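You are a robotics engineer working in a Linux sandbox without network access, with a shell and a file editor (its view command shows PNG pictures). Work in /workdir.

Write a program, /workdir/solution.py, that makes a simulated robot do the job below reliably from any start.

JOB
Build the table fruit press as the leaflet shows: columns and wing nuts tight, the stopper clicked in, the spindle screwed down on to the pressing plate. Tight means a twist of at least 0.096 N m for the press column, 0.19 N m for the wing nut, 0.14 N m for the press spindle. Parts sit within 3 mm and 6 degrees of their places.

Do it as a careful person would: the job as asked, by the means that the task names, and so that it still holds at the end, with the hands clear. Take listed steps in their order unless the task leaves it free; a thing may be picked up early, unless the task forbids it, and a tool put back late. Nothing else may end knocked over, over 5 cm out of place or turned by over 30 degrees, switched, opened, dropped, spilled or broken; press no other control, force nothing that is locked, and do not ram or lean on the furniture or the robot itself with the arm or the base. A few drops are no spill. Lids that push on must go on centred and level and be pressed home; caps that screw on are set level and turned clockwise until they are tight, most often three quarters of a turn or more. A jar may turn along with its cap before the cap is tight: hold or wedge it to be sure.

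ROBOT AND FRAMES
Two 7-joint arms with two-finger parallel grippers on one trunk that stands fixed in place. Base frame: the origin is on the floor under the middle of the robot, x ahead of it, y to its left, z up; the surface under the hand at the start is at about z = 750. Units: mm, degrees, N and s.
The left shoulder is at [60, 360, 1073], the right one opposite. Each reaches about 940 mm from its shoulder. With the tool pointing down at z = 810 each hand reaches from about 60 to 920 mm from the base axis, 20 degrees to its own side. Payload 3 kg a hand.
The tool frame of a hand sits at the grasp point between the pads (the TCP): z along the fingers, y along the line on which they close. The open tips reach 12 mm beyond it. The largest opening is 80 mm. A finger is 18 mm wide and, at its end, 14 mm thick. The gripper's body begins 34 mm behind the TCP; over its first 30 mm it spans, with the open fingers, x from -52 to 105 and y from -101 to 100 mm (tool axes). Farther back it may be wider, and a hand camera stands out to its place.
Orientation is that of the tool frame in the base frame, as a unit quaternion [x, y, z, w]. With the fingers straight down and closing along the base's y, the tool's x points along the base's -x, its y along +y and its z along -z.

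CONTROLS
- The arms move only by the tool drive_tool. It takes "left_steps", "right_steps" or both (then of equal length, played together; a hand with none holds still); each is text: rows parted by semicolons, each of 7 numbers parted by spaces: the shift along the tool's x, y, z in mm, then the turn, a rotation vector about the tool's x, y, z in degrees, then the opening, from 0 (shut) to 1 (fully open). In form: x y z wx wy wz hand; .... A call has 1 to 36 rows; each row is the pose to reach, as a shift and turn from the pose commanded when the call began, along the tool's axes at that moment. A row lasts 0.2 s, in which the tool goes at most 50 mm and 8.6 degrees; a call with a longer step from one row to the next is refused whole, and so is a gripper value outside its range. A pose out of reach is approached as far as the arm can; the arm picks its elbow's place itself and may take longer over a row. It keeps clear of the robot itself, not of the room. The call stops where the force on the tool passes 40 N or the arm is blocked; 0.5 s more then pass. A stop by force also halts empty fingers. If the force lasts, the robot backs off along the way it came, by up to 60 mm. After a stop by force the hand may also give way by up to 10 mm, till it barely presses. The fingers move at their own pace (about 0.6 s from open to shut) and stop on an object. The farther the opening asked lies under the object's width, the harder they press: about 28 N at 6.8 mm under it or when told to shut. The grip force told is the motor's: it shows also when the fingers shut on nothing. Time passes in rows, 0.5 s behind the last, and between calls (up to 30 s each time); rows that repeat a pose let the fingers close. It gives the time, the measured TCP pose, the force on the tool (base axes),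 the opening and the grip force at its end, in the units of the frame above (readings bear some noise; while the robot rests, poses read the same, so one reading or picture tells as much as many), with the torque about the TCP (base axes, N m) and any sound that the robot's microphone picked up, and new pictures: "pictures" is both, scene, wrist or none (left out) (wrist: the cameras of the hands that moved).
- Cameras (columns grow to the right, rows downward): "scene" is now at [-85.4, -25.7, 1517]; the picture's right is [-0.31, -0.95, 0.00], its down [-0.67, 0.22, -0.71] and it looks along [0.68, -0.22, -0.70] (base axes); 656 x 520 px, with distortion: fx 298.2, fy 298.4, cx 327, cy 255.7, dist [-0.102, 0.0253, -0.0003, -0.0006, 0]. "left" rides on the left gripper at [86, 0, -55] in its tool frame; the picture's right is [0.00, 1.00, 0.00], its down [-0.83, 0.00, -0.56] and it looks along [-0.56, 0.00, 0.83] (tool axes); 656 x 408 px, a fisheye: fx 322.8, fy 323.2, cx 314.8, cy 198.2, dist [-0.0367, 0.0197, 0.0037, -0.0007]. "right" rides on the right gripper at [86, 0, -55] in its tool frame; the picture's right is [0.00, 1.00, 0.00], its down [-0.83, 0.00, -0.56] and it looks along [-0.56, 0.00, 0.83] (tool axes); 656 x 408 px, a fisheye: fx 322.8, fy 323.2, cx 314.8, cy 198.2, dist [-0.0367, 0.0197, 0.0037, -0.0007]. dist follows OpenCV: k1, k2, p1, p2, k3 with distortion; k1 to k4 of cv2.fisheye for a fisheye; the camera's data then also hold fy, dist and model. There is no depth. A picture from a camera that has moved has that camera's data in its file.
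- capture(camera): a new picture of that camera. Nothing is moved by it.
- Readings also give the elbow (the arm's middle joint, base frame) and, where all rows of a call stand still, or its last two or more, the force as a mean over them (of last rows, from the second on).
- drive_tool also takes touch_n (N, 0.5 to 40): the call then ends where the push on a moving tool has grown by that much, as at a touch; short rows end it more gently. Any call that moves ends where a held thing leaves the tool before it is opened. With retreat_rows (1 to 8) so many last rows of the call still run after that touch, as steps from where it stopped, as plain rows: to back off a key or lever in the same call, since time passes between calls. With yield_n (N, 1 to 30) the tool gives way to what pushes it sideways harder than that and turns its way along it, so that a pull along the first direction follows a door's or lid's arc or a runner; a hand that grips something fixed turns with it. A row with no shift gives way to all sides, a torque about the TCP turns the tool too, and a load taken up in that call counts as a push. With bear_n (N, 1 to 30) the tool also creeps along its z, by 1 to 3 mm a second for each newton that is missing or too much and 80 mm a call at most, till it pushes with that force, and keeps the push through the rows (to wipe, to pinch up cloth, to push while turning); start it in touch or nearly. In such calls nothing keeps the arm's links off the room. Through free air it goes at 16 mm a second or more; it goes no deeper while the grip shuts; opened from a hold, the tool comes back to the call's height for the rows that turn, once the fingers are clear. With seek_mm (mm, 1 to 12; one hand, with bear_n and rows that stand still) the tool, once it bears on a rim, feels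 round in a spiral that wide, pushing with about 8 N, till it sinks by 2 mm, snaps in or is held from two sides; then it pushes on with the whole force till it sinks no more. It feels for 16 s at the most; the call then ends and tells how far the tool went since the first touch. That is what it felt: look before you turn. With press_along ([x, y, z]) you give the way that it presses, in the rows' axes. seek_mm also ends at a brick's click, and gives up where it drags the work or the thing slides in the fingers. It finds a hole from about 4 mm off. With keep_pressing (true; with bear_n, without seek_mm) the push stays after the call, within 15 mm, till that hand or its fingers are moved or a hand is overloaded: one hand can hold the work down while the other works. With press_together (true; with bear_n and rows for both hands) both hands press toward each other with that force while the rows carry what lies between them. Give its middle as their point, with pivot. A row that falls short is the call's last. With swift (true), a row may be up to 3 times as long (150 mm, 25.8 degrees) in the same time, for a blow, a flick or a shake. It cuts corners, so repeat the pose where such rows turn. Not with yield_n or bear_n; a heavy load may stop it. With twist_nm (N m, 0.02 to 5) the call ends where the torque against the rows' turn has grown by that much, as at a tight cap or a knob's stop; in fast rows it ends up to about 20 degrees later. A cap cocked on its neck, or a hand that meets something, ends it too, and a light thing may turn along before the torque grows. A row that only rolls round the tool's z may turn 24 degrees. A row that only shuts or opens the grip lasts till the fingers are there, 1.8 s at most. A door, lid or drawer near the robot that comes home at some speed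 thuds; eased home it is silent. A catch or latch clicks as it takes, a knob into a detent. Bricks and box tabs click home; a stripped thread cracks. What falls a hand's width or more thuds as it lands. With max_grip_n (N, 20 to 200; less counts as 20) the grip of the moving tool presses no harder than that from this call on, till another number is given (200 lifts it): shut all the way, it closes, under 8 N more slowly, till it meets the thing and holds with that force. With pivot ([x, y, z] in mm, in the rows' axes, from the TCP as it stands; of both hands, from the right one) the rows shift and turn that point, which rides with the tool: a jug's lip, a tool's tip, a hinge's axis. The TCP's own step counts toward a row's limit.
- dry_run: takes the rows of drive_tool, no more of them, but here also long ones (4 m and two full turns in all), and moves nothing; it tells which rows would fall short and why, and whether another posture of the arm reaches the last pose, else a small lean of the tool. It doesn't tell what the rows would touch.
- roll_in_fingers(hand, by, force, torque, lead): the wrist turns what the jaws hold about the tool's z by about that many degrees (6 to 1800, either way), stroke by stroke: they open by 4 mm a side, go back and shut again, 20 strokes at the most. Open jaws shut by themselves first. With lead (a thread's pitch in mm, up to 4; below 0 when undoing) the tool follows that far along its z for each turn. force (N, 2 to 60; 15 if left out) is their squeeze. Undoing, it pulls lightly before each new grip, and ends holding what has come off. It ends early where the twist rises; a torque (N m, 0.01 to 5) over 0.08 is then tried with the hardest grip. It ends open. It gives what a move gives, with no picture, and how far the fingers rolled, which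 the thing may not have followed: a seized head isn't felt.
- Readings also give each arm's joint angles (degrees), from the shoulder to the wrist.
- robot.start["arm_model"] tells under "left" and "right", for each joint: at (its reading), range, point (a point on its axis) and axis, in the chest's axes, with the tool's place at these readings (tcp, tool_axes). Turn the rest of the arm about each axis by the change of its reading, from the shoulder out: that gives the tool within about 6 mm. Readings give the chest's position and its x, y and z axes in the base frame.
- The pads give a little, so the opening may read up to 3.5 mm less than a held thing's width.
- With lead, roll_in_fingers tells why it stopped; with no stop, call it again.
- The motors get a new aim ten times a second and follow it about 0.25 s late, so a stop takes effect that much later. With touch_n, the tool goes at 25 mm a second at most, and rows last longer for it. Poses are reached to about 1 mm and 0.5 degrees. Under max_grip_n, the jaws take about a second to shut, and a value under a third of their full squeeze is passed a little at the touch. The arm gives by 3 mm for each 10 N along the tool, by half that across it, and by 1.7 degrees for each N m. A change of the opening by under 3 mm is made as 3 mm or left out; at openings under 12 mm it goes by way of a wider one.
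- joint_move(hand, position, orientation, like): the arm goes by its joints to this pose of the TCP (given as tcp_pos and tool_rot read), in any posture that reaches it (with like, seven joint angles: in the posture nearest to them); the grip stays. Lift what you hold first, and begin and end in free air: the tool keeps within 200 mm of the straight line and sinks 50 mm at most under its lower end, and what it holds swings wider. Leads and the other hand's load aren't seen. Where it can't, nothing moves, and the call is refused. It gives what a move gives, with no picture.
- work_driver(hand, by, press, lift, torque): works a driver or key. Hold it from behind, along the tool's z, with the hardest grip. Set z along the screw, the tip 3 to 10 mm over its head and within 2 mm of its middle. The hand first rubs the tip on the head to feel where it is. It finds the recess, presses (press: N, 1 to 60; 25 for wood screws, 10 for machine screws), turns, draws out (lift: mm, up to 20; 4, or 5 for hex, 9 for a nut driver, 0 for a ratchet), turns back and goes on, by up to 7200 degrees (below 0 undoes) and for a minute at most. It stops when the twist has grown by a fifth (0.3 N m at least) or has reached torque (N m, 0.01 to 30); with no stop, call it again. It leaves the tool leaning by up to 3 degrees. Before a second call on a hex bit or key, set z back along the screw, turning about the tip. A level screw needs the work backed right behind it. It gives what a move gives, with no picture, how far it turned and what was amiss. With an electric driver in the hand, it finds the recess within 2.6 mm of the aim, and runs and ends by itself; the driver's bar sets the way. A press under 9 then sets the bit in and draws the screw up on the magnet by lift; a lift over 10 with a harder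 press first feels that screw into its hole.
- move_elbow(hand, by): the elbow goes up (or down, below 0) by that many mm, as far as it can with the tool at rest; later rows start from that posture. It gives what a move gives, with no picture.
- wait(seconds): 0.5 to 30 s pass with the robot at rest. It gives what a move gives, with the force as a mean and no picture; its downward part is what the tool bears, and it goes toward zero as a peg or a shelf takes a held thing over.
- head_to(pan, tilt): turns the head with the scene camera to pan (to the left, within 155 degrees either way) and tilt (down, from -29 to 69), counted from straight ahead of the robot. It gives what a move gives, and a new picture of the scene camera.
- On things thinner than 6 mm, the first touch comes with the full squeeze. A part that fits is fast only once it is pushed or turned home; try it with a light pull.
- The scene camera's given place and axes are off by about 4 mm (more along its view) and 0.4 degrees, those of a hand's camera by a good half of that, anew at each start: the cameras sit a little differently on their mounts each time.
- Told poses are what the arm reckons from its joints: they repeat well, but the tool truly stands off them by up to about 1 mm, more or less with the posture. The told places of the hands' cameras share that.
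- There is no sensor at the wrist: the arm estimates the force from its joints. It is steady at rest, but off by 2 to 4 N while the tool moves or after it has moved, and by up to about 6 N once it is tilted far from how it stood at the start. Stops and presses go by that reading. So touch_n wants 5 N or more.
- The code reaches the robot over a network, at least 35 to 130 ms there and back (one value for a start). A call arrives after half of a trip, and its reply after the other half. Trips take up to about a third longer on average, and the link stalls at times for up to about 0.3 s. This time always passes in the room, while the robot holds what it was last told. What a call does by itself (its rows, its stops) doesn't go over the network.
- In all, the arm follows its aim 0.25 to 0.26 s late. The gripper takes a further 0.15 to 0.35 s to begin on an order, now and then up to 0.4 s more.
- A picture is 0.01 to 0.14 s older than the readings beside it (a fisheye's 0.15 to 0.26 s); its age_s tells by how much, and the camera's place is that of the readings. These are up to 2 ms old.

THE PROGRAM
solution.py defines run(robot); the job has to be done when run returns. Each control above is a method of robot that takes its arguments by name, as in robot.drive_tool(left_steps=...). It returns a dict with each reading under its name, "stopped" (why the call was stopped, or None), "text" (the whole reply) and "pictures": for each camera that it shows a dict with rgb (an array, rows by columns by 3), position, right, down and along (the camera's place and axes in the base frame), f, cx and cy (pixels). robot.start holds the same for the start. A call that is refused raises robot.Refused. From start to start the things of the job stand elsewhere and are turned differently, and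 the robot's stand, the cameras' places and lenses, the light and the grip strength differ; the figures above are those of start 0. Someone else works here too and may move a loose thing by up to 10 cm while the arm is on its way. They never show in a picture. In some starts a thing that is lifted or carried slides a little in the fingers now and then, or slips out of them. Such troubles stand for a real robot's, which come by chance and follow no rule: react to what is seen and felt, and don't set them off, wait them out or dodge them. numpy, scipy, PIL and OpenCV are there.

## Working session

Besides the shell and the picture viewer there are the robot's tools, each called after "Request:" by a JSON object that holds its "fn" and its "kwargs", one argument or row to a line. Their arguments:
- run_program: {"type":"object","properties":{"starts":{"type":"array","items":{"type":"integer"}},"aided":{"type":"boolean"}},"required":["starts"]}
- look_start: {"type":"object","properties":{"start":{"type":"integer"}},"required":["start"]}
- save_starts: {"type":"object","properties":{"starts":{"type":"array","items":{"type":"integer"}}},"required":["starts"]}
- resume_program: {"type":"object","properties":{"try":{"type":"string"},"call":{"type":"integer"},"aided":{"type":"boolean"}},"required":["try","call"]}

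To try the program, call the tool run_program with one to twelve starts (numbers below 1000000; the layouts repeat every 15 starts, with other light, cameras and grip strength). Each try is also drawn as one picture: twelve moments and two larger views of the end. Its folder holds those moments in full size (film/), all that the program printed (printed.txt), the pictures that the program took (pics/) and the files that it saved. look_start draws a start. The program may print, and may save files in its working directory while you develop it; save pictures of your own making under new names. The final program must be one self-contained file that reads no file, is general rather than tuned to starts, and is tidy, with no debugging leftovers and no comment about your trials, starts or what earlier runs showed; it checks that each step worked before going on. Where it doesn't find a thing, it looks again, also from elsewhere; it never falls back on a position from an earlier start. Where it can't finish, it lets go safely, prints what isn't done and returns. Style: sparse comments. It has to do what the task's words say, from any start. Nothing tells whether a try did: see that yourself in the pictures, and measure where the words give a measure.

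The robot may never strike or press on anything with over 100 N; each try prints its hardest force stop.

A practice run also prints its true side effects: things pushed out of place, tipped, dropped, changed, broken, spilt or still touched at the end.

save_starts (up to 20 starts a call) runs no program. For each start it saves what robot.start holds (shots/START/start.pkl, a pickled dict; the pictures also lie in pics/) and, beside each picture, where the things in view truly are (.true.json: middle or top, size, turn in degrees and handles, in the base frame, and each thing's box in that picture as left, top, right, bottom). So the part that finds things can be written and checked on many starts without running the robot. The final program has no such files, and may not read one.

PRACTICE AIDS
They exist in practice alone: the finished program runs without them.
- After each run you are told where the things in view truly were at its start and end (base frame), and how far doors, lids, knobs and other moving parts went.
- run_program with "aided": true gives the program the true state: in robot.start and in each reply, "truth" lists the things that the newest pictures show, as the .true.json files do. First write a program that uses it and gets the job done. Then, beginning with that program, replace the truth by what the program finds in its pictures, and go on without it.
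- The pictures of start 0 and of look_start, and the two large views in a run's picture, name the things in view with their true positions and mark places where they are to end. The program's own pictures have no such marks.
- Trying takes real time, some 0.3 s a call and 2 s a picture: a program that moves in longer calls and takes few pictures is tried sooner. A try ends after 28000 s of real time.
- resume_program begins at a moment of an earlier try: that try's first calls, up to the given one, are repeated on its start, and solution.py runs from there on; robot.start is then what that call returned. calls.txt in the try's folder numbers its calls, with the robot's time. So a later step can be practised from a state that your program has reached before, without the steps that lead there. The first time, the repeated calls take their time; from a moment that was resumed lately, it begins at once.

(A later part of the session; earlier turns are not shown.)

```bash
cd /workdir && ls && wc -l src/*.py && cat src/10_motion.py
```

```text
build.sh
dev
m_left.png
m_right.png
m_scene.png
mk.sh
pics
runs
shots
solution.py
src
src_ctx6
src_ctx7a
src_ctx8a
src_ctx9a
src_run015
src_run016
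src_run018
start0
v.png
v2.png
v3.png
  260 src/10_motion.py
  144 src/20_shapes.py
  339 src/30_vision.py
  259 src/35_world.py
  257 src/40_plan.py
  609 src/50_job.py
 1868 total
"""Builds the table fruit press in the order of its leaflet."""
import collections
import functools
import itertools

import cv2
import numpy as np
from scipy.ndimage import gaussian_filter1d
from scipy.spatial.transform import Rotation

X, Y, Z = np.eye(3)
DOWN = np.diag([-1.0, 1.0, -1.0])
norm, inverse = np.linalg.norm, np.linalg.inv


class Trouble(Exception):
    """A step went wrong and may be tried again after a new look."""


class Dropped(Trouble):
    """The part left the fingers."""


# ---------------------------------------------------------------- geometry

def turn(axis, degrees):
    return Rotation.from_rotvec(np.multiply(axis, degrees), degrees=True).as_matrix()


def rotvec(matrix):
    return Rotation.from_matrix(matrix).as_rotvec(degrees=True)


def dot(a, b):
    return (a * b).sum(-1)


def unit(vectors):
    return vectors / np.maximum(norm(vectors, axis=-1, keepdims=True), 1e-9)


def best_of(scored):
    return max(scored, key=lambda one: one[0])


def frame(at=(0, 0, 0), rot=np.eye(3)):
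    pose = np.eye(4)
    pose[:3, :3], pose[:3, 3] = rot, at
    return pose


def carry(pose, points):
    """Points given in a pose's frame, or in that of each of many poses."""
    if pose.ndim > 2:
        return points @ pose[:, :3, :3].transpose(0, 2, 1) + pose[:, None, :3, 3]
    return np.asarray(points, float) @ pose[:3, :3].T + pose[:3, 3]


def nudge(change):
    return frame(change[:3], turn(change[3:], 1))


def spun(pose, axis, degrees, about=(0, 0, 0)):
    """A pose turned about a line that is given in its own frame."""
    return pose @ frame(about, turn(axis, degrees)) @ frame(np.negative(about))


def moved(pose, shift):
    return frame(pose[:3, 3] + shift, pose[:3, :3])


def at_height(pose, z):
    return moved(pose, (z - pose[2, 3]) * Z)


def heading(degrees):
    return turn(Z, degrees)[:, 0]


def bearing(vector):
    return np.degrees(np.arctan2(vector[1], vector[0]))


def wrap(degrees, period=360):
    return (degrees + period / 2) % period - period / 2


def between(a, b):
    """The shortest rotation from direction a to direction b, as a rotation vector."""
    axis = np.cross(a, b)
    return axis * np.degrees(np.arctan2(norm(axis), np.dot(a, b))) / max(norm(axis), 1e-12)


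def tilt(pose):
    return norm(between(pose[:3, 2], Z))


def downward(pose):
    return -pose[2, :3]


def upright(at, yaw):
    return frame(at, turn(Z, yaw) @ DOWN)


# ---------------------------------------------------------------- arms

class Arm:
    """One arm. Rows count from the commanded pose, so that pose is tracked as `aim`.

    `load` is the part in the fingers, `hold` its pose in the tool's frame, `lens` the camera's mounting error.
    `shunned` are tool poses that went wrong.
    """

    def __init__(self, robot, side):
        self.robot, self.side = robot, side
        model = robot.start['arm_model'][side]
        self.shoulder = np.add(model['point'][0], robot.start['chest position'])
        self.mid_roll = np.sign(model['axis'][6][2]) * np.mean(model['range'][6])
        self.home = upright((380, np.copysign(540, self.shoulder[1]), 1100), 0)
        self.load = self.hold = self.first_hold = self.grasp = None
        self.lens, self.clicked, self.shunned = np.eye(4), False, []
        self.read(robot.start)
        self.aim, self.opening = self.pose, self.gap

    def read(self, reply):
        side = self.side
        self.pose = frame(reply[side + '_tcp_pos'], Rotation.from_quat(reply[side + '_tool_rot']).as_matrix())
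        self.gap, self.time = reply[side + '_finger_gap'], reply['time']
        self.swivel, self.twist = reply[side + '_joint angles'][2], reply[side + '_ft_torque'][2]
        self.stopped = reply['stopped'] or ''
        self.clicked |= any(sound in str(reply.get('heard')) for sound in ('snap', 'click'))

    def view(self):
        return View(self.robot.capture(camera=self.side)['pictures'][self.side], self.lens, self.gap)

    def posture(self, poses):
        """With the elbow up: the wrist's distance, its outward bend, its roll from the middle, and points in the arm."""
        x, y, z, at = np.moveaxis(poses[..., :3, :], -1, 0)
        hub = at - 207 * z - self.shoulder
        wrist = hub - 88 * unit(hub - dot(hub, z)[..., None] * z)
        far, out = norm(wrist, axis=-1), unit(wrist * [1, 1, 0])

        def sloping(angle):
            return out * np.cos(angle)[..., None] + Z * np.sin(angle)[..., None]

        slope = np.arctan2(wrist[..., 2], dot(wrist, out))
        slope -= np.arccos(np.clip((far ** 2 + 393 ** 2 - 327 ** 2) / (786 * far), -1, 1))
        bend = np.degrees(np.arcsin(np.clip(dot(z, sloping(slope + np.radians(78))), -1, 1)))
        forearm = sloping(np.maximum(slope - np.radians(12), np.arctan2(z[..., 2], dot(z, out)) + np.radians(15)))
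        roll = wrap(np.degrees(np.arctan2(-dot(forearm, y), -dot(forearm, x))) - self.mid_roll)
        left = unit(np.cross(forearm, z))
        wrist = hub - 88 * np.cross(z, left)
        points = [hub + 77 * z + 60 * y, hub + 77 * z - 60 * y, hub, wrist, wrist + 95 * left - 18 * Z,
                  wrist - 110 * forearm + 60 * left, wrist - 110 * sloping(slope), wrist - 220 * sloping(slope)]
        return far, bend, roll, np.stack(points, -2) + self.shoulder

    def in_reach(self, pose):
        return moved(pose, 1.1 * max(0, self.posture(pose)[0] - 713) * unit((self.shoulder - pose[:3, 3]) * [1, 1, 0]))

    def split(self, pose):
        """Place, lean and yaw of a pose, the yaw wound as the wrist has to wind it."""
        lean = between(-Z, pose[:3, 2])
        yaw = bearing(-(turn(lean, 1).T @ pose[:3, 0]))
        wound = bearing(pose[:3, 3] - self.shoulder) + self.mid_roll + self.posture(pose)[2]
        return np.r_[pose[:3, 3], lean, wound + wrap(yaw - wound)]

    def steps(self, start, goals, step, degrees):
        poses, old = [], self.split(start)
        for goal in goals:
            new = self.split(goal)
            change = new - old
            count = max(1, int(np.ceil(max(norm(change[:3]) / step, norm(change[3:]) / degrees) - 1e-6)))
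            states = [old + change * k / count for k in range(1, count + 1)]
            poses += [frame(state[:3], turn(state[3:6], 1) @ turn(Z, state[6]) @ DOWN) for state in states]
            old = new
        return poses

    def rows(self, poses, openings):
        lines, spin = [], np.zeros(3)
        for pose, opening in zip(poses, openings):
            step = inverse(self.aim) @ pose
            short = rotvec(step[:3, :3])
            spin = min(short, short * (1 - 360 / max(norm(short), 1e-9)), key=lambda v: norm(v - spin))
            lines.append(' '.join('%.3f' % v for v in (*step[:3, 3], *spin, np.clip(opening / 80, 0, 1))))
        return {self.side + '_steps': ';'.join(lines)}

    def can_pass(self, goals):
        poses = self.steps(self.aim, goals, 150, 25)
        poses = poses if len(poses) <= 36 else self.steps(self.aim, goals, 300, 50)
        try:
            return 'fall short' not in self.robot.dry_run(**self.rows(poses, [self.opening] * len(poses)))['text']
        except self.robot.Refused:
            return True

    def check_load(self):
        if self.load and self.opening == 0 and ('left the tool' in self.stopped or self.gap < 0.4 * self.grasp.width):
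            raise Dropped('it left the fingers')

    def drive(self, poses, openings, slack=4, **options):
        """Plays rows; tells whether the last one was reached."""
        if len(poses) > 36:
            return all(self.drive(poses[rows], openings[rows], slack, **options) for rows in (np.s_[:30], np.s_[30:]))
        self.read(self.robot.drive_tool(**self.rows(poses, openings), **options))
        self.opening = openings[-1]
        miss = inverse(poses[-1]) @ self.pose
        reached = not self.stopped and max(norm(miss[:3, 3]), norm(rotvec(miss[:3, :3]))) < slack
        if 'on the row' in self.stopped and 'touch_n' in options:
            start, way = self.aim[:3, 3], unit(poses[-1][:3, 3] - self.aim[:3, 3])
            self.aim = moved(self.aim, way * dot(self.pose[:3, 3] - start, way))
        else:
            self.aim = poses[-1] if reached else self.pose
        self.check_load()
        return reached

    def move(self, goal, step=20, rest=0, **options):
        poses = self.steps(self.aim, [goal], step, 7) + [goal] * rest
        return self.drive(poses, [self.opening] * len(poses), **options)

    def shift(self, by, **options):
        return self.move(moved(self.aim, by), **options)

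    def feel(self, by, newtons=6, step=4.5):
        """A guarded straight move; tells whether it touched."""
        return not self.shift(by, step=step, touch_n=newtons)

    def align(self, goal, point=(0, 0, 0)):
        """Goes to a pose, and on by what a point that rides with the tool then lacks."""
        self.move(goal, step=15)
        miss = carry(goal, point) - carry(self.pose, point)
        if norm(miss[:2]) > 0.8:
            self.shift(miss * [1, 1, 0])

    def fingers(self, opening):
        self.drive([self.aim] * 2, [opening] * 2, np.inf)

    def bear(self, newtons, **options):
        along = [float(v) for v in self.aim[:3, :3].T @ -Z]
        still = self.rows([self.aim] * 4, [self.opening] * 4)
        self.read(self.robot.drive_tool(**still, bear_n=newtons, press_along=along, **options))
        self.aim = self.pose if self.stopped else at_height(self.aim, self.pose[2, 3] - 0.3 * newtons)
        self.check_load()

    def rolled(self, start, degrees, sink, rate):
        """Rows that turn about the tool's own axis, clockwise from above when it points down."""
        count = int(np.ceil(abs(degrees) / rate))
        return [start @ frame(Z * sink * k / count, turn(Z, degrees * k / count)) for k in range(1, count + 1)]

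    def raise_elbow(self):
        if abs(self.swivel) > 45 and self.pose[2, 2] < -0.98:
            self.read(self.robot.move_elbow(hand=self.side, by=300))
            self.aim = self.pose

    def unwind(self):
        """Goes home by the joints, into the posture of the start: the way out of a wound-up wrist."""
        self.move(self.in_reach(at_height(self.aim, max(self.aim[2, 3], 1080))), step=40)
        self.read(self.robot.joint_move(hand=self.side, position=self.home[:3, 3].tolist(), orientation=[0, 1, 0, 0],
                                        like=self.robot.start[self.side + '_joint angles']))
        self.aim = self.pose
        self.check_load()
```

```bash
cd /workdir && cat src/0*.py 2>/dev/null; cat src/20_shapes.py src/30_vision.py
```

```text
# ---------------------------------------------------------------- shapes

def placed(edges, pose):
    vectors = (edges[:, 3:12].reshape(-1, 3) @ pose[:3, :3].T).reshape(-1, 9)
    return np.c_[carry(pose, edges[:, :3]), vectors, edges[:, 12:]]


def prism(outline, low, high, pose=np.eye(4), smooth=False, hollow=False, seen=True, hard=True):
    """A convex solid: its face planes and points along its edges.

    An edge point is a row of place, direction, two face normals, sharpness and length.
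    """
    ring = np.c_[np.array(outline, float), np.zeros(len(outline))]
    sides = np.roll(ring, -1, 0) - ring
    normals = np.cross(sides, Z) / norm(sides, axis=1)[:, None]
    facing = -normals if hollow else normals
    spacing = 3 if seen else 8
    rows = []

    def edge(start, way, one, two, sharp, bulge=False):
        count = max(1, round(norm(way) / spacing))
        for k in range(count):
            point, along = start + way * (k + 0.5) / count, way / norm(way)
            if bulge:
                point[:2] *= norm(start[:2]) / norm(point[:2])
                along = np.cross(Z, point) / norm(point[:2])
            rows.append([*point, *along, *one, *two, sharp, norm(way) / count])

    for k, corner in enumerate(ring):
        edge(corner + low * Z, sides[k], facing[k], -Z, True, smooth)
        edge(corner + high * Z, sides[k], facing[k], Z, True, smooth)
        if not hollow:
            edge(corner + low * Z, (high - low) * Z, facing[k - 1], facing[k], not smooth)
    planes = np.r_[np.c_[normals, -(normals * ring).sum(1)], [[0, 0, -1, low], [0, 0, 1, -high]]]
    planes = planes[np.arange(18) % len(planes)] @ inverse(pose)
    return dict(edges=placed(np.array(rows), pose), planes=planes, seen=seen, hard=hard and not hollow)


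def block(x0, x1, y0, y1, z0, z1, pose=np.eye(4), **how):
    return prism([(x0, y0), (x1, y0), (x1, y1), (x0, y1)], z0, z1, pose, **how)


def rod(radius, low, high, x=0, y=0, rot=np.eye(3), z=0, **how):
    outline = [radius * heading(a)[:2] for a in np.arange(16) * 22.5]
    return prism(outline, low, high, frame((x, y, z), rot), smooth=True, **how)


def tube(inner, outer, low, high):
    """A ring: round edges for the eye, straight pieces for what it hides and blocks."""
    a, b = heading(-15)[:2], heading(15)[:2]
    corner = min(1.04 * inner, outer - 1.5)
    pieces = [prism([corner * a, outer * a, outer * b, corner * b], low, high, frame(rot=turn(Z, 30 * k)), seen=False)
              for k in range(12)]
    return [rod(outer, low, high, hard=False), rod(inner, low, high, hollow=True), *pieces]


def lathe(*profile):
    """The outline, for the eye alone, of a smooth body with these radii at these heights."""
    points = np.array([(radius, 0, z) for radius, z in profile], float)
    ways = np.diff(points, axis=0)
    normals, lengths = unit(np.cross(Y, ways)), norm(ways, axis=1)
    rows = [[*point, *Y, *one, *two, 0, 0.39 * point[0]] for point, one, two in zip(points[1:], normals, normals[1:])]
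    for point, way, normal, length, count in zip(points, ways, normals, lengths, np.ceil(lengths / 3)):
        rows += [[*(point + way * share), *unit(way), *turn(Z, -11.25) @ normal, *turn(Z, 11.25) @ normal, 0, length / count]
                 for share in (np.arange(count) + 0.5) / count]
    edges = [placed(np.array(rows), frame(rot=turn(Z, 22.5 * k))) for k in range(16)]
    return dict(edges=np.concatenate(edges), seen=True, hard=False)


class Shape:
    def __init__(self, *solids):
        hard = [solid for solid in solids if solid['hard']]
        self.edges = np.concatenate([solid['edges'] for solid in solids if solid['seen']] or [np.zeros((0, 14))])
        self.planes = np.array([solid['planes'] for solid in hard])
        self.pieces = [solid['edges'][:, :3] for solid in hard]
        self.points = np.concatenate(self.pieces)
        self.middle = (self.points.min(0) + self.points.max(0)) / 2
        self.radius = norm(self.points - self.middle, axis=1).max()


class Thing:
    def __init__(self, shape, pose):
        self.shape = shape
        self.pose = self.first_pose = pose

    @property
    def middle(self):
        return carry(self.pose, self.shape.middle)


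# Sizes are those of the kit. Parts have their origin at the foot, with z up as they are mounted.
SIDEWAYS = turn(X, 90)
POCKETS = [frame(50 * heading(36 * k), turn(Z, 36 * k)) for k in range(10)]
SLOTS = [frame((x, 188 + 46 * k, 4)) for k in range(5) for x in (-78, -22)]
WING = [(7, 1.5), (19.4, 13), (18.7, 20.4), (12, 20.2), (7, 9)]

BASE = Shape(
    *tube(82, 85, 18, 40), *tube(42, 59.6, 24, 40), rod(82, 18, 24, seen=False),
    *[block(-4.6, 4.6, -11.6, 11.6, 24, 40, pocket, hollow=True) for pocket in POCKETS],
    *[block(-69.7, 69.7, y - 13.5, y + 13.5, 0, 17.6) for y in (-105, 105)],
    *[block(-15.4, 15.4, y - 18.5, y + 18.5, 17.6, 35.4) for y in (-102.6, 102.6)],
    *[rod(3.8, 35.4, 49.5, 0, y) for y in (-105, 105)],
    rod(10, 23, 24.5, -71), rod(5.3, 24, 24.5, -71, hollow=True))
BOARD = Shape(
    block(-140, 190, -410, 410, -12, 0),
    block(-102, -78, -202, -178, 0, 12.3), rod(5, 0, 12.3, -90, -190, hollow=True),
    block(-33.3, 3.3, -323.3, -286.7, 0, 26), rod(6.2, 0, 26, -15, -305, hollow=True),
    *[rod(3.5, 0, 8, x, y) for x, y in ((-90, -270), (-90, -340), (-15, -190), (50, -190))],
    *[block(135, 165, y - 5, y + 5, 0, 10) for y in (-50, 50)],
    *[block(x - 6, x + 6, y - 14.7, y + 14.7, 0, 8.7) for x in (-77, 77) for y in (-105, 105)],
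    *[block(-49.5, 49.5, y - 6, y + 6, 0, 8.7) for y in (-127, 127)],
    block(-89.6, -10.4, 170, 390, 0, 17.5),
    *[block(-4.8, 4.8, -12, 12, 0, 13.5, slot, hollow=True) for slot in SLOTS])
LABEL = Shape(block(-133, -111, -55, 55, 0, 0.3))
TABLE = Shape(block(0, 825, -618, 618, -5, 0))
LEAFLET = Shape(block(0, 4, -210, 210, 3, 301, frame(rot=turn(Y, 29))))

STOPPER = Shape(rod(4.7, 0, 7), rod(7.7, 7, 25), rod(9, 25, 37), rod(7.6, 38.3, 38.4))
COLUMN = Shape(rod(8, 0, 97), rod(4, 97, 127))
SLAT = Shape(block(-4.3, 4.3, -11.5, 11.5, 0, 84.5))
HOOP = Shape(rod(58.2, 0, 18.8, hard=False), rod(46.4, 16, 18.8, hollow=True), *tube(46.4, 60, 0, 18.8)[2:],
             block(58.2, 77, -6.6, 6.6, 0, 19), block(-77, -58.2, -6.6, 6.6, 0, 19))
PLATE = Shape(rod(40.5, 0, 12), rod(14, 12, 98.5))
BAR = Shape(block(-15, 15, -120, 120, 0, 18), rod(13, 18, 22), rod(6.5, 0, 22, hollow=True),
            *[rod(4.5, 0, 18, 0, y, hollow=True) for y in (-105, 105)])
NUT = Shape(rod(8.3, 0, 10.1), rod(4, 0, 10.1, hollow=True),
            *[prism(WING, -1.75, 1.75, frame(rot=turn(Z, a) @ SIDEWAYS)) for a in (0, 180)])
SPINDLE = Shape(lathe((0, -1), (2, -0.6), (3.7, 0.6), (4.6, 2.4), (4.85, 4), (4.85, 62.6)), rod(2.5, -1, 2, seen=False),
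                rod(5.2, 2, 62.6, seen=False), rod(9.8, 62.6, 79), rod(4.85, -41.5, 41.5, rot=turn(Y, 90), z=71.7))

FINGER = Shape(block(-9, 9, 0, 14, -7, 12, seen=False),
               prism([(0, -7), (14, -7), (26, -25), (26, -34), (8, -34)][::-1], -10, 10,
                     frame(rot=np.array([Y, Z, X]).T), seen=False))
PAD = Shape(block(-8.7, 8.7, 0, 9.3, -6.3, 8.8), block(8.6, 8.7, 9.3, 14.2, -6, 9))
PAD.edges = PAD.edges[(PAD.edges[:, 1] > 2) & ((PAD.edges[:, 1] < 9) | (PAD.edges[:, 0] > 8.65) & (PAD.edges[:, 5] > 0.9))]
PALM = Shape(block(-22, 22, -102, 102, -100, -33, seen=False), block(-54, -22, -20, 20, -86, -43, seen=False))
CAMERA = Shape(block(70, 110, -17, 17, -84, -45, seen=False), block(22, 70, -15, 15, -100, -72, seen=False))
LENS = frame((86, 0, -55), np.array([[0, -0.8265, -0.563], [1, 0, 0], [0, -0.563, 0.8265]]))


def fingers(gap):
    return [frame(gap / 2 * y, np.array([X, y, Z])) for y in (Y, -Y)]


# ---------------------------------------------------------------- pictures

BINS = 8
LENS_SPREAD = (4, 4, 4, 0.5, 0.5, 0.5)


def pierced(points, eye, planes):
    """Which lines of sight from the points to the eye pass through one of the solids."""
    if not len(planes) or not len(points):
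        return np.zeros(len(points), bool)
    flat = planes.reshape(-1, 4).astype(np.float32)
    near = (points.astype(np.float32) @ flat[:, :3].T + flat[:, 3] + 0.5).reshape(len(points), *planes.shape[:2])
    far = (flat[:, :3] @ eye.astype(np.float32) + flat[:, 3] + 0.5).reshape(planes.shape[:2])
    crossing = near / (near - far + 1e-9)
    enter = np.where(near > 0, np.where(far < 0, crossing, 2), 0).max(2)
    leave = np.where(far > 0, crossing, 1).min(2)
    return (enter < leave).any(1)


class View:
    """A picture from a hand's camera, with the edges in it."""

    def __init__(self, picture, correction=np.eye(4), gap=None):
        self.rgb = np.ascontiguousarray(picture['rgb'])
        self.focal = float(picture['f']), float(picture.get('fy', picture['f']))
        self.centre = float(picture['cx']), float(picture['cy'])
        self.dist = [float(k) for k in picture['dist']]
        self.fisheye = picture.get('model') == 'fisheye'
        axes = Rotation.from_matrix(np.array([picture[k] for k in ('right', 'down', 'along')]).T).as_matrix()
        self.told = frame(picture['position'], axes)
        self.pose = self.told @ correction
        self.gap, self.hand = gap, []
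        if gap is not None:
            tool = self.told @ inverse(LENS)
            self.hand = [Thing(PALM, tool)] + [Thing(FINGER, tool @ finger) for finger in fingers(gap - 1)]
        self.hidden = self.strange = self.gaps = self.chance = None

    @property
    def eye(self):
        return self.pose[:3, 3]

    def pixels(self, local):
        x, y, z = local[..., 0], local[..., 1], local[..., 2]
        k, r = self.dist, np.sqrt(x * x + y * y) + 1e-6
        if self.fisheye:
            angle = np.minimum(np.arctan2(r, z), 1.5)
            s = angle * angle
            bent = angle * (1 + s * (k[0] + s * (k[1] + s * (k[2] + s * k[3]))))
        else:
            slope = np.minimum(r / np.maximum(z, 1e-6), 2)
            s = slope * slope
            bent = slope * (1 + s * (k[0] + s * (k[1] + s * k[4])))
        return np.stack([side * (bent / r) * f + c for side, f, c in zip((x, y), self.focal, self.centre)], -1)

    def project(self, points):
        return self.pixels((points - self.eye) @ self.pose[:3, :3])

    def inside(self, uv, border=5):
        u, v, (rows, columns) = uv[..., 0], uv[..., 1], self.rgb.shape[:2]
        return ((u > border) & (u < columns - 1 - border) & (v > border) & (v < rows - 1 - border)
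                & ((u - self.centre[0]) ** 2 + (v - self.centre[1]) ** 2 < (345 - border) ** 2))

    def cell(self, uv):
        return (np.clip(uv[..., 1] + 0.5, 0, self.rgb.shape[0] - 1).astype(int),
                np.clip(uv[..., 0] + 0.5, 0, self.rgb.shape[1] - 1).astype(int))

    def shows(self, point):
        uv = self.project(point)
        return self.inside(uv, 12) and not self.hidden[self.cell(uv)]

    def blockers(self, things, at, radius):
        """The planes of the solids that may stand between the camera and a ball."""
        found = [np.zeros((0, 18, 4))]
        for thing in things + self.hand:
            planes = thing.shape.planes @ inverse(thing.pose)
            ends = planes @ np.array([[*at, 1], [*self.eye, 1]]).T
            steps = np.linspace(0, 1, 25)
            distance = (ends[..., :1] * (1 - steps) + ends[..., 1:] * steps).max(1)
            found.append(planes[(distance < radius * (1 - steps) + norm(at - self.eye) / 48).any(1)])
        return np.concatenate(found)

    def outline(self, shape, pose, blockers=None, most=None):
        """The visible edge points of a shape: places, directions and lengths."""
        edges = shape.edges
        eye = carry(inverse(pose), self.eye)
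        sight = eye - edges[:, :3]
        one, two = (sight * edges[:, 6:9]).sum(1) > 0, (sight * edges[:, 9:12]).sum(1) > 0
        edges = edges[(one != two) | (one & (edges[:, 12] > 0))]
        stride = -(-len(edges) // most) if most and len(edges) else 1
        edges = edges[::stride]
        points = carry(pose, edges[:, :3])
        keep = self.inside(self.project(points))
        if blockers is not None:
            keep[keep] = ~pierced(points[keep], self.eye, np.r_[shape.planes @ inverse(pose), blockers])
        return points[keep], edges[keep, 3:6] @ pose[:3, :3].T, edges[keep, 13] * stride

    def across(self, points, directions):
        """Pixels of edge points, the unit normals there, and pixels to the millimetre along the edge."""
        uv = self.project(points)
        along = (self.project(points + 0.1 * directions) - uv) * 10
        scale = norm(along, axis=-1) + 1e-9
        return uv, along[..., ::-1] * [-1, 1] / scale[..., None], scale

    def trace(self, uv, normals, reach):
        """How far along each normal the picture has its edge, and how clear that edge is."""
        steps = np.arange(-reach - 2, reach + 2.1, 0.5)
        profile = 0
        for side in (-1, 0, 1):
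            grid = uv[:, None] + normals[:, None] * steps[:, None] + side * (normals[:, ::-1] * [-1, 1])[:, None]
            profile = profile + cv2.remap(self.rgb, grid.astype(np.float32), None, cv2.INTER_LINEAR) / 3
        slope = norm(gaussian_filter1d(profile, 1.4, axis=1, order=1), axis=2)
        contrast = slope / (profile.mean((1, 2))[:, None] + 40)
        peak = (slope[:, 1:-1] >= slope[:, :-2]) & (slope[:, 1:-1] > slope[:, 2:]) & (abs(steps[1:-1]) <= reach)
        worth = peak * np.sqrt(contrast[:, 1:-1]) * np.exp(-(steps[1:-1] / reach) ** 2)
        rows, best = np.arange(len(uv)), worth.argmax(1) + 1
        a, b, c = slope[rows, best - 1], slope[rows, best], slope[rows, best + 1]
        offset = steps[best] + 0.5 * np.clip((a - c) / (2 * (a - 2 * b + c) - 1e-9), -1, 1)
        return offset, np.clip(contrast[rows, best] / 0.03 - 0.35, 0, 1) * (worth.max(1) > 0)

    def gradients(self):
        soft = cv2.GaussianBlur(self.rgb.astype(np.float32), (0, 0), 0.8)
        level = cv2.blur(soft.mean(2), (5, 5))[..., None] + 40
        return [cv2.Sobel(soft, cv2.CV_32F, *order, scale=0.125) / level for order in ((1, 0), (0, 1))]

    def steepness(self):
        """For each direction, how clear an edge of it each pixel is, from 0 to 1."""
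        gx, gy = self.gradients()
        levels = np.array([norm(gx * x + gy * y, axis=2) for x, y, _ in (heading(180 * k / BINS).tolist() for k in range(BINS))])
        levels = np.clip((levels - 0.6 * np.roll(levels, BINS // 2, 0)) / 0.032 - 0.2, 0, 1)
        return np.array([cv2.GaussianBlur(cv2.dilate(level, np.ones((2, 2), np.uint8)), (0, 0), 0.6) for level in levels])

    def edges(self):
        """Edge pixels, with a bit for each direction."""
        gx, gy = self.gradients()
        xx, yy, xy = dot(gx, gx), dot(gy, gy), dot(gx, gy)
        angle = 0.5 * np.arctan2(2 * xy, xx - yy)
        size = np.sqrt((xx + yy + np.hypot(xx - yy, 2 * xy)) / 2)
        low = max(0.022, 3.2 * np.percentile(size, 35))
        thin = cv2.Canny((1000 * size * np.cos(angle)).astype(np.int16), (1000 * size * np.sin(angle)).astype(np.int16),
                         1000 * low, 1700 * low, L2gradient=True) > 0
        bits = np.zeros(thin.shape, np.uint8)
        bits[thin] = sum((abs(wrap(np.degrees(angle[thin]) - 180 * k / BINS, 180)) < 19) << k for k in range(BINS))
        return bits

    @staticmethod
    def bin(normals):
        return np.round(np.arctan2(normals[..., 1], normals[..., 0]) * BINS / np.pi).astype(int) % BINS

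    def cover(self, things, grow=3):
        """The pixels that the things take up."""
        mask = np.zeros(self.rgb.shape[:2], np.uint8)
        for thing in things:
            for piece in thing.shape.pieces:
                points = carry(thing.pose, piece)
                uv = self.project(points[(points - self.eye) @ self.pose[:3, 2] > -5])
                if len(uv):
                    cv2.fillConvexPoly(mask, cv2.convexHull(np.round(uv).astype(np.int32)), 1)
        return cv2.dilate(mask, np.ones((2 * grow + 1,) * 2, np.uint8)) > 0

    def explain(self, things):
        """Keeps the edges that the known things do not account for."""
        known = np.zeros((BINS, *self.rgb.shape[:2]), np.uint8)
        for thing in things:
            points, directions, _ = self.outline(thing.shape, thing.pose)
            bins = self.bin(self.across(points, directions)[1])
            for step in np.linspace(-1.5, 1.5, 5):
                known[(bins, *self.cell(self.project(points + step * directions)))] = 1
        known = known | np.roll(known, 1, 0) | np.roll(known, -1, 0)
        self.hidden = self.cover(self.hand + [thing for thing in things if thing.shape in (LABEL, LEAFLET)])
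        strange = [(self.edges & 1 << k > 0) & ~self.hidden & (cv2.dilate(mask, np.ones((5, 5), np.uint8)) == 0)
                   for k, mask in enumerate(known)]
        self.gaps = np.array([cv2.convertScaleAbs(cv2.distanceTransform((~edges).view(np.uint8), cv2.DIST_L2, 3), alpha=8)
                              for edges in strange])
        self.strange, self.chance = np.any(strange, 0), {}

    def support(self, uv, normals, blur):
        """How much nearer pixels are to an unexplained edge of their direction than chance has it."""
        blur = 1.4 ** max(0, round(np.log(blur) / np.log(1.4)))
        near = np.round(100 * np.exp(-0.5 * (np.arange(256) / 8 / blur) ** 2)).astype(np.int8)
        if blur not in self.chance:
            mean = np.mean([cv2.LUT(gaps, near) for gaps in self.gaps], 0, np.float32)
            self.chance[blur] = cv2.GaussianBlur(mean, (0, 0), 3 + blur).astype(np.int8)
        cells = self.cell(uv)
        return (near[self.gaps[(self.bin(normals), *cells)]] - self.chance[blur][cells]) / 100

    def still_shows(self, thing, others):
        """Whether most of a thing's visible edges have an edge in the picture close by, best an unexplained one."""
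        self.explain(others)
        blockers = self.blockers(others, thing.middle, thing.shape.radius)
        points, directions, lengths = self.outline(thing.shape, thing.pose, blockers, 300)
        uv, normals, scale = self.across(points, directions)
        gaps = self.gaps[(self.bin(normals), *self.cell(uv))] / 8 * norm(points - self.eye, axis=1) / self.focal[0]
        clear = np.minimum(4 * self.trace(uv, normals, 3)[1], 1) if len(uv) else 0
        return ((gaps < 2) + clear - 1.05) @ (lengths * scale * ~self.hidden[self.cell(uv)]) > -10


def fit(shape, pose, views, things, spread, pivot=None, reaches=(6, 4, 3, 2, 2), lens_spread=None, most=300):
    """Moves a shape till its edges lie on those in the pictures.

    `spread` is how far it may be off, in mm and degrees about the axes of `pivot`. With `lens_spread`
    the views' common mounting error is found along with it.
    """
    pivot = frame(carry(pose, shape.middle)) if pivot is None else pivot
    prior = 1 / np.maximum(np.r_[spread, np.zeros(6) if lens_spread is None else lens_spread], 1e-4) ** 2
    blockers = [view.blockers(things, carry(pose, shape.middle), shape.radius + 5) for view in views]
    change = np.zeros(12)
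    if lens_spread is not None:
        lens = inverse(views[0].told) @ views[0].pose
        change[6:] = [*lens[:3, 3], *rotvec(lens[:3, :3])]
    found = pose
    for reach in reaches:
        slopes, offsets, weights = [np.zeros((0, 12))], [[]], [[]]
        outlines = [(view, 1, view.outline(shape, found, planes, most)) for view, planes in zip(views, blockers)]
        if lens_spread is not None:
            outlines += [(view, 0, view.outline(PAD, view.told @ inverse(LENS) @ finger))
                         for view in views for finger in fingers(view.gap)]
        for view, free, (points, directions, lengths) in outlines:
            if not len(points):
                continue
            uv, normals, scale = view.across(points, directions)
            offset, clear = view.trace(uv, normals, reach)
            pull = np.stack([((view.project(points + 0.1 * axis) - uv) * normals).sum(1) * 10 for axis in np.eye(3)], 1)
            parts = []
            for sign, about in ((free, pivot @ frame(change[:3])), (-1, view.pose)):
                parts += [sign * pull @ about[:3, :3],
                          sign * np.radians(np.cross(points - about[:3, 3], pull)) @ about[:3, :3]]
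            slopes.append(np.hstack(parts))
            offsets.append(offset)
            weights.append(clear * np.minimum(lengths * scale / 5, 1) * (1 if free else 10))
        slopes, offsets, weights = map(np.concatenate, (slopes, offsets, weights))
        step = np.zeros(12)
        for _ in range(5):
            trust = weights / (1 + ((offsets - slopes @ step) / (0.3 * reach)) ** 2) ** 2
            step = np.linalg.solve(slopes.T * trust @ slopes + np.diag(prior), slopes.T * trust @ offsets - prior * change)
        change += step
        found = pivot @ nudge(change[:6]) @ inverse(pivot) @ pose
        if lens_spread is not None:
            for view in views:
                view.pose = view.told @ nudge(change[6:])
    return found


def agreement(shape, pose, views, things):
    """The share of a shape's visible edges that the pictures confirm."""
    good = shown = 0
    for view in views:
        blockers = view.blockers(things, carry(pose, shape.middle), shape.radius)
        points, directions, lengths = view.outline(shape, pose, blockers, 300)
        if len(points):
            uv, normals, scale = view.across(points, directions)
            good += view.support(uv, normals, 1) @ (lengths * scale)
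            shown += lengths @ scale
    return good / (shown + 40)


def displaced(points, changes, about):
    """Points after each of many small changes: shifts, or shifts and turns about a point."""
    points, changes = np.float32(points.T)[:, None], np.float32(changes.T)[..., None]
    swing = np.cross(np.radians(changes[3:]), points - np.float32(about)[:, None, None], axis=0) if len(changes) > 3 else 0
    return np.moveaxis(points + changes[:3] + swing, 0, -1)


def sweep(shape, pose, changes, views, blur, most=None):
    """How well the pictures bear out a shape after each of the small changes."""
    good, shown = np.zeros(len(changes)), 40
    for view in views:
        points, directions, lengths = view.outline(shape, pose, np.zeros((0, 18, 4)), most or int(50 + shape.radius))
        if len(points):
            _, normals, scale = view.across(points, directions)
            into = inverse(view.pose)
            local = (changes.reshape(-1, 3) @ view.pose[:3, :3]).reshape(changes.shape)
            uv = view.pixels(displaced(carry(into, points), local, carry(into @ pose, shape.middle)))
            support = view.support(uv, normals, blur * view.focal[0] / norm(points - view.eye, axis=1).mean())
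            good += (support * view.inside(uv)) @ (lengths * scale)
            shown += lengths @ scale
    return good / shown


def grid(xs, ys):
    return np.stack(np.meshgrid(xs, ys, [0.0], indexing='ij'), -1).reshape(-1, 3)


def slide(shape, poses, shifts, views, blur):
    """The best of the poses, at the best of the shifts."""
    scores = np.array([sweep(shape, pose, shifts, views, blur, 250) for pose in poses])
    pose, shift = np.unravel_index(scores.argmax(), scores.shape)
    return moved(poses[pose], shifts[shift])


def slid(shape, pose, pads, view, price):
    """Where a held part is now. It counts as slid down, or as swung, only if that explains the view better by a price."""
    steepness, side = view.steepness(), unit(np.cross(pads[:3, 1], Z))
    down, steps = np.cross(pads[:3, 1], side), grid(np.arange(-1.5, 1.6, 0.5), np.arange(-1.5, 13.1, 0.5))
    sinks = steps[:, 1] * (steps[:, 1] > 2)
    blockers, found = view.blockers([], carry(pose, shape.middle), shape.radius + 15), []
    for angle in np.arange(-30, 31, 1.5):
        swung = spun(pads, Y, angle) @ inverse(pads) @ pose
        points, directions, lengths = view.outline(shape, swung, blockers, 400)
        uv, normals, scale = view.across(points, directions)
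        telling = np.hypot(*[dot(view.project(points + way) - uv, normals) for way in (side, down)])
        weights = lengths * scale * np.minimum(telling / 1.2, 1) ** 2
        uv = view.project(points + (steps @ np.array([side, down, Z]))[:, None])
        scores = ((steepness[(view.bin(normals), *view.cell(uv))] - 0.3) * view.inside(uv)) @ weights / (weights.sum() + 30)
        scores -= price * (2 if abs(angle) > 2 else sinks > 0)
        found.append((scores.max(), moved(swung if abs(angle) > 2 else pose, sinks[scores.argmax()] * down)))
    return best_of(found)[1]


def red_disc(view, height):
    """Where a picture shows a red disc like the press's tray near that height, and how clearly."""
    xs, ys = np.arange(350, 1050, 5), np.arange(-650, 650, 5)
    points = grid(xs, ys) + height * Z
    uv = view.project(points)
    red, green, blue = view.rgb[view.cell(uv)].T
    shown = view.inside(uv) & ((points - view.eye) @ view.pose[:3, 2] > 0)
    mask = ((red > 1.7 * green + 5) & (red > 1.5 * blue) & shown).reshape(len(xs), len(ys)).astype(np.float32)
    radius = 5 * norm(np.mgrid[-26:27, -26:27], axis=0)
    disc, ring = radius < 85, (radius > 100) & (radius < 130)
    score = cv2.filter2D(mask, -1, disc / disc.sum() - 0.5 * ring / ring.sum())
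    return points[score.argmax()], score.max()


def find_fingers(views):
    """Sets the views right, roughly, by where they show the black pads end."""
    side, tip = np.linspace(-5, 8, 6), np.linspace(3, 8, 4)
    dark = np.r_[np.outer(side, Z) + [8.7, 8.5, 0], np.outer(tip, Y) + [8.7, 0, 7.6], np.outer(tip, Y) + [-7.4, 0, -6.3]]
    light = dark + np.repeat([[0, 1.6, 0], [0, 0, 2.4], [-2.6, 0, 0]], [6, 4, 4], 0)
    shifts, score = np.mgrid[-9:9.1:0.75, -9:9.1:0.75, -9:9.1:0.75].reshape(3, -1).T, 0
    for view in views:
        grey = np.log(view.rgb.mean(2) + 10)
        for points, sign in ((light, 1), (dark, -1)):
            points = points + view.gap / 2 * Y
            local = carry(inverse(LENS), np.r_[points, points * [1, -1, 1]])
            score = score + sign * grey[view.cell(view.pixels(local - shifts[:, None]))].sum(1)
    for view in views:
        view.pose = view.told @ frame(shifts[np.argmax(score)])
```

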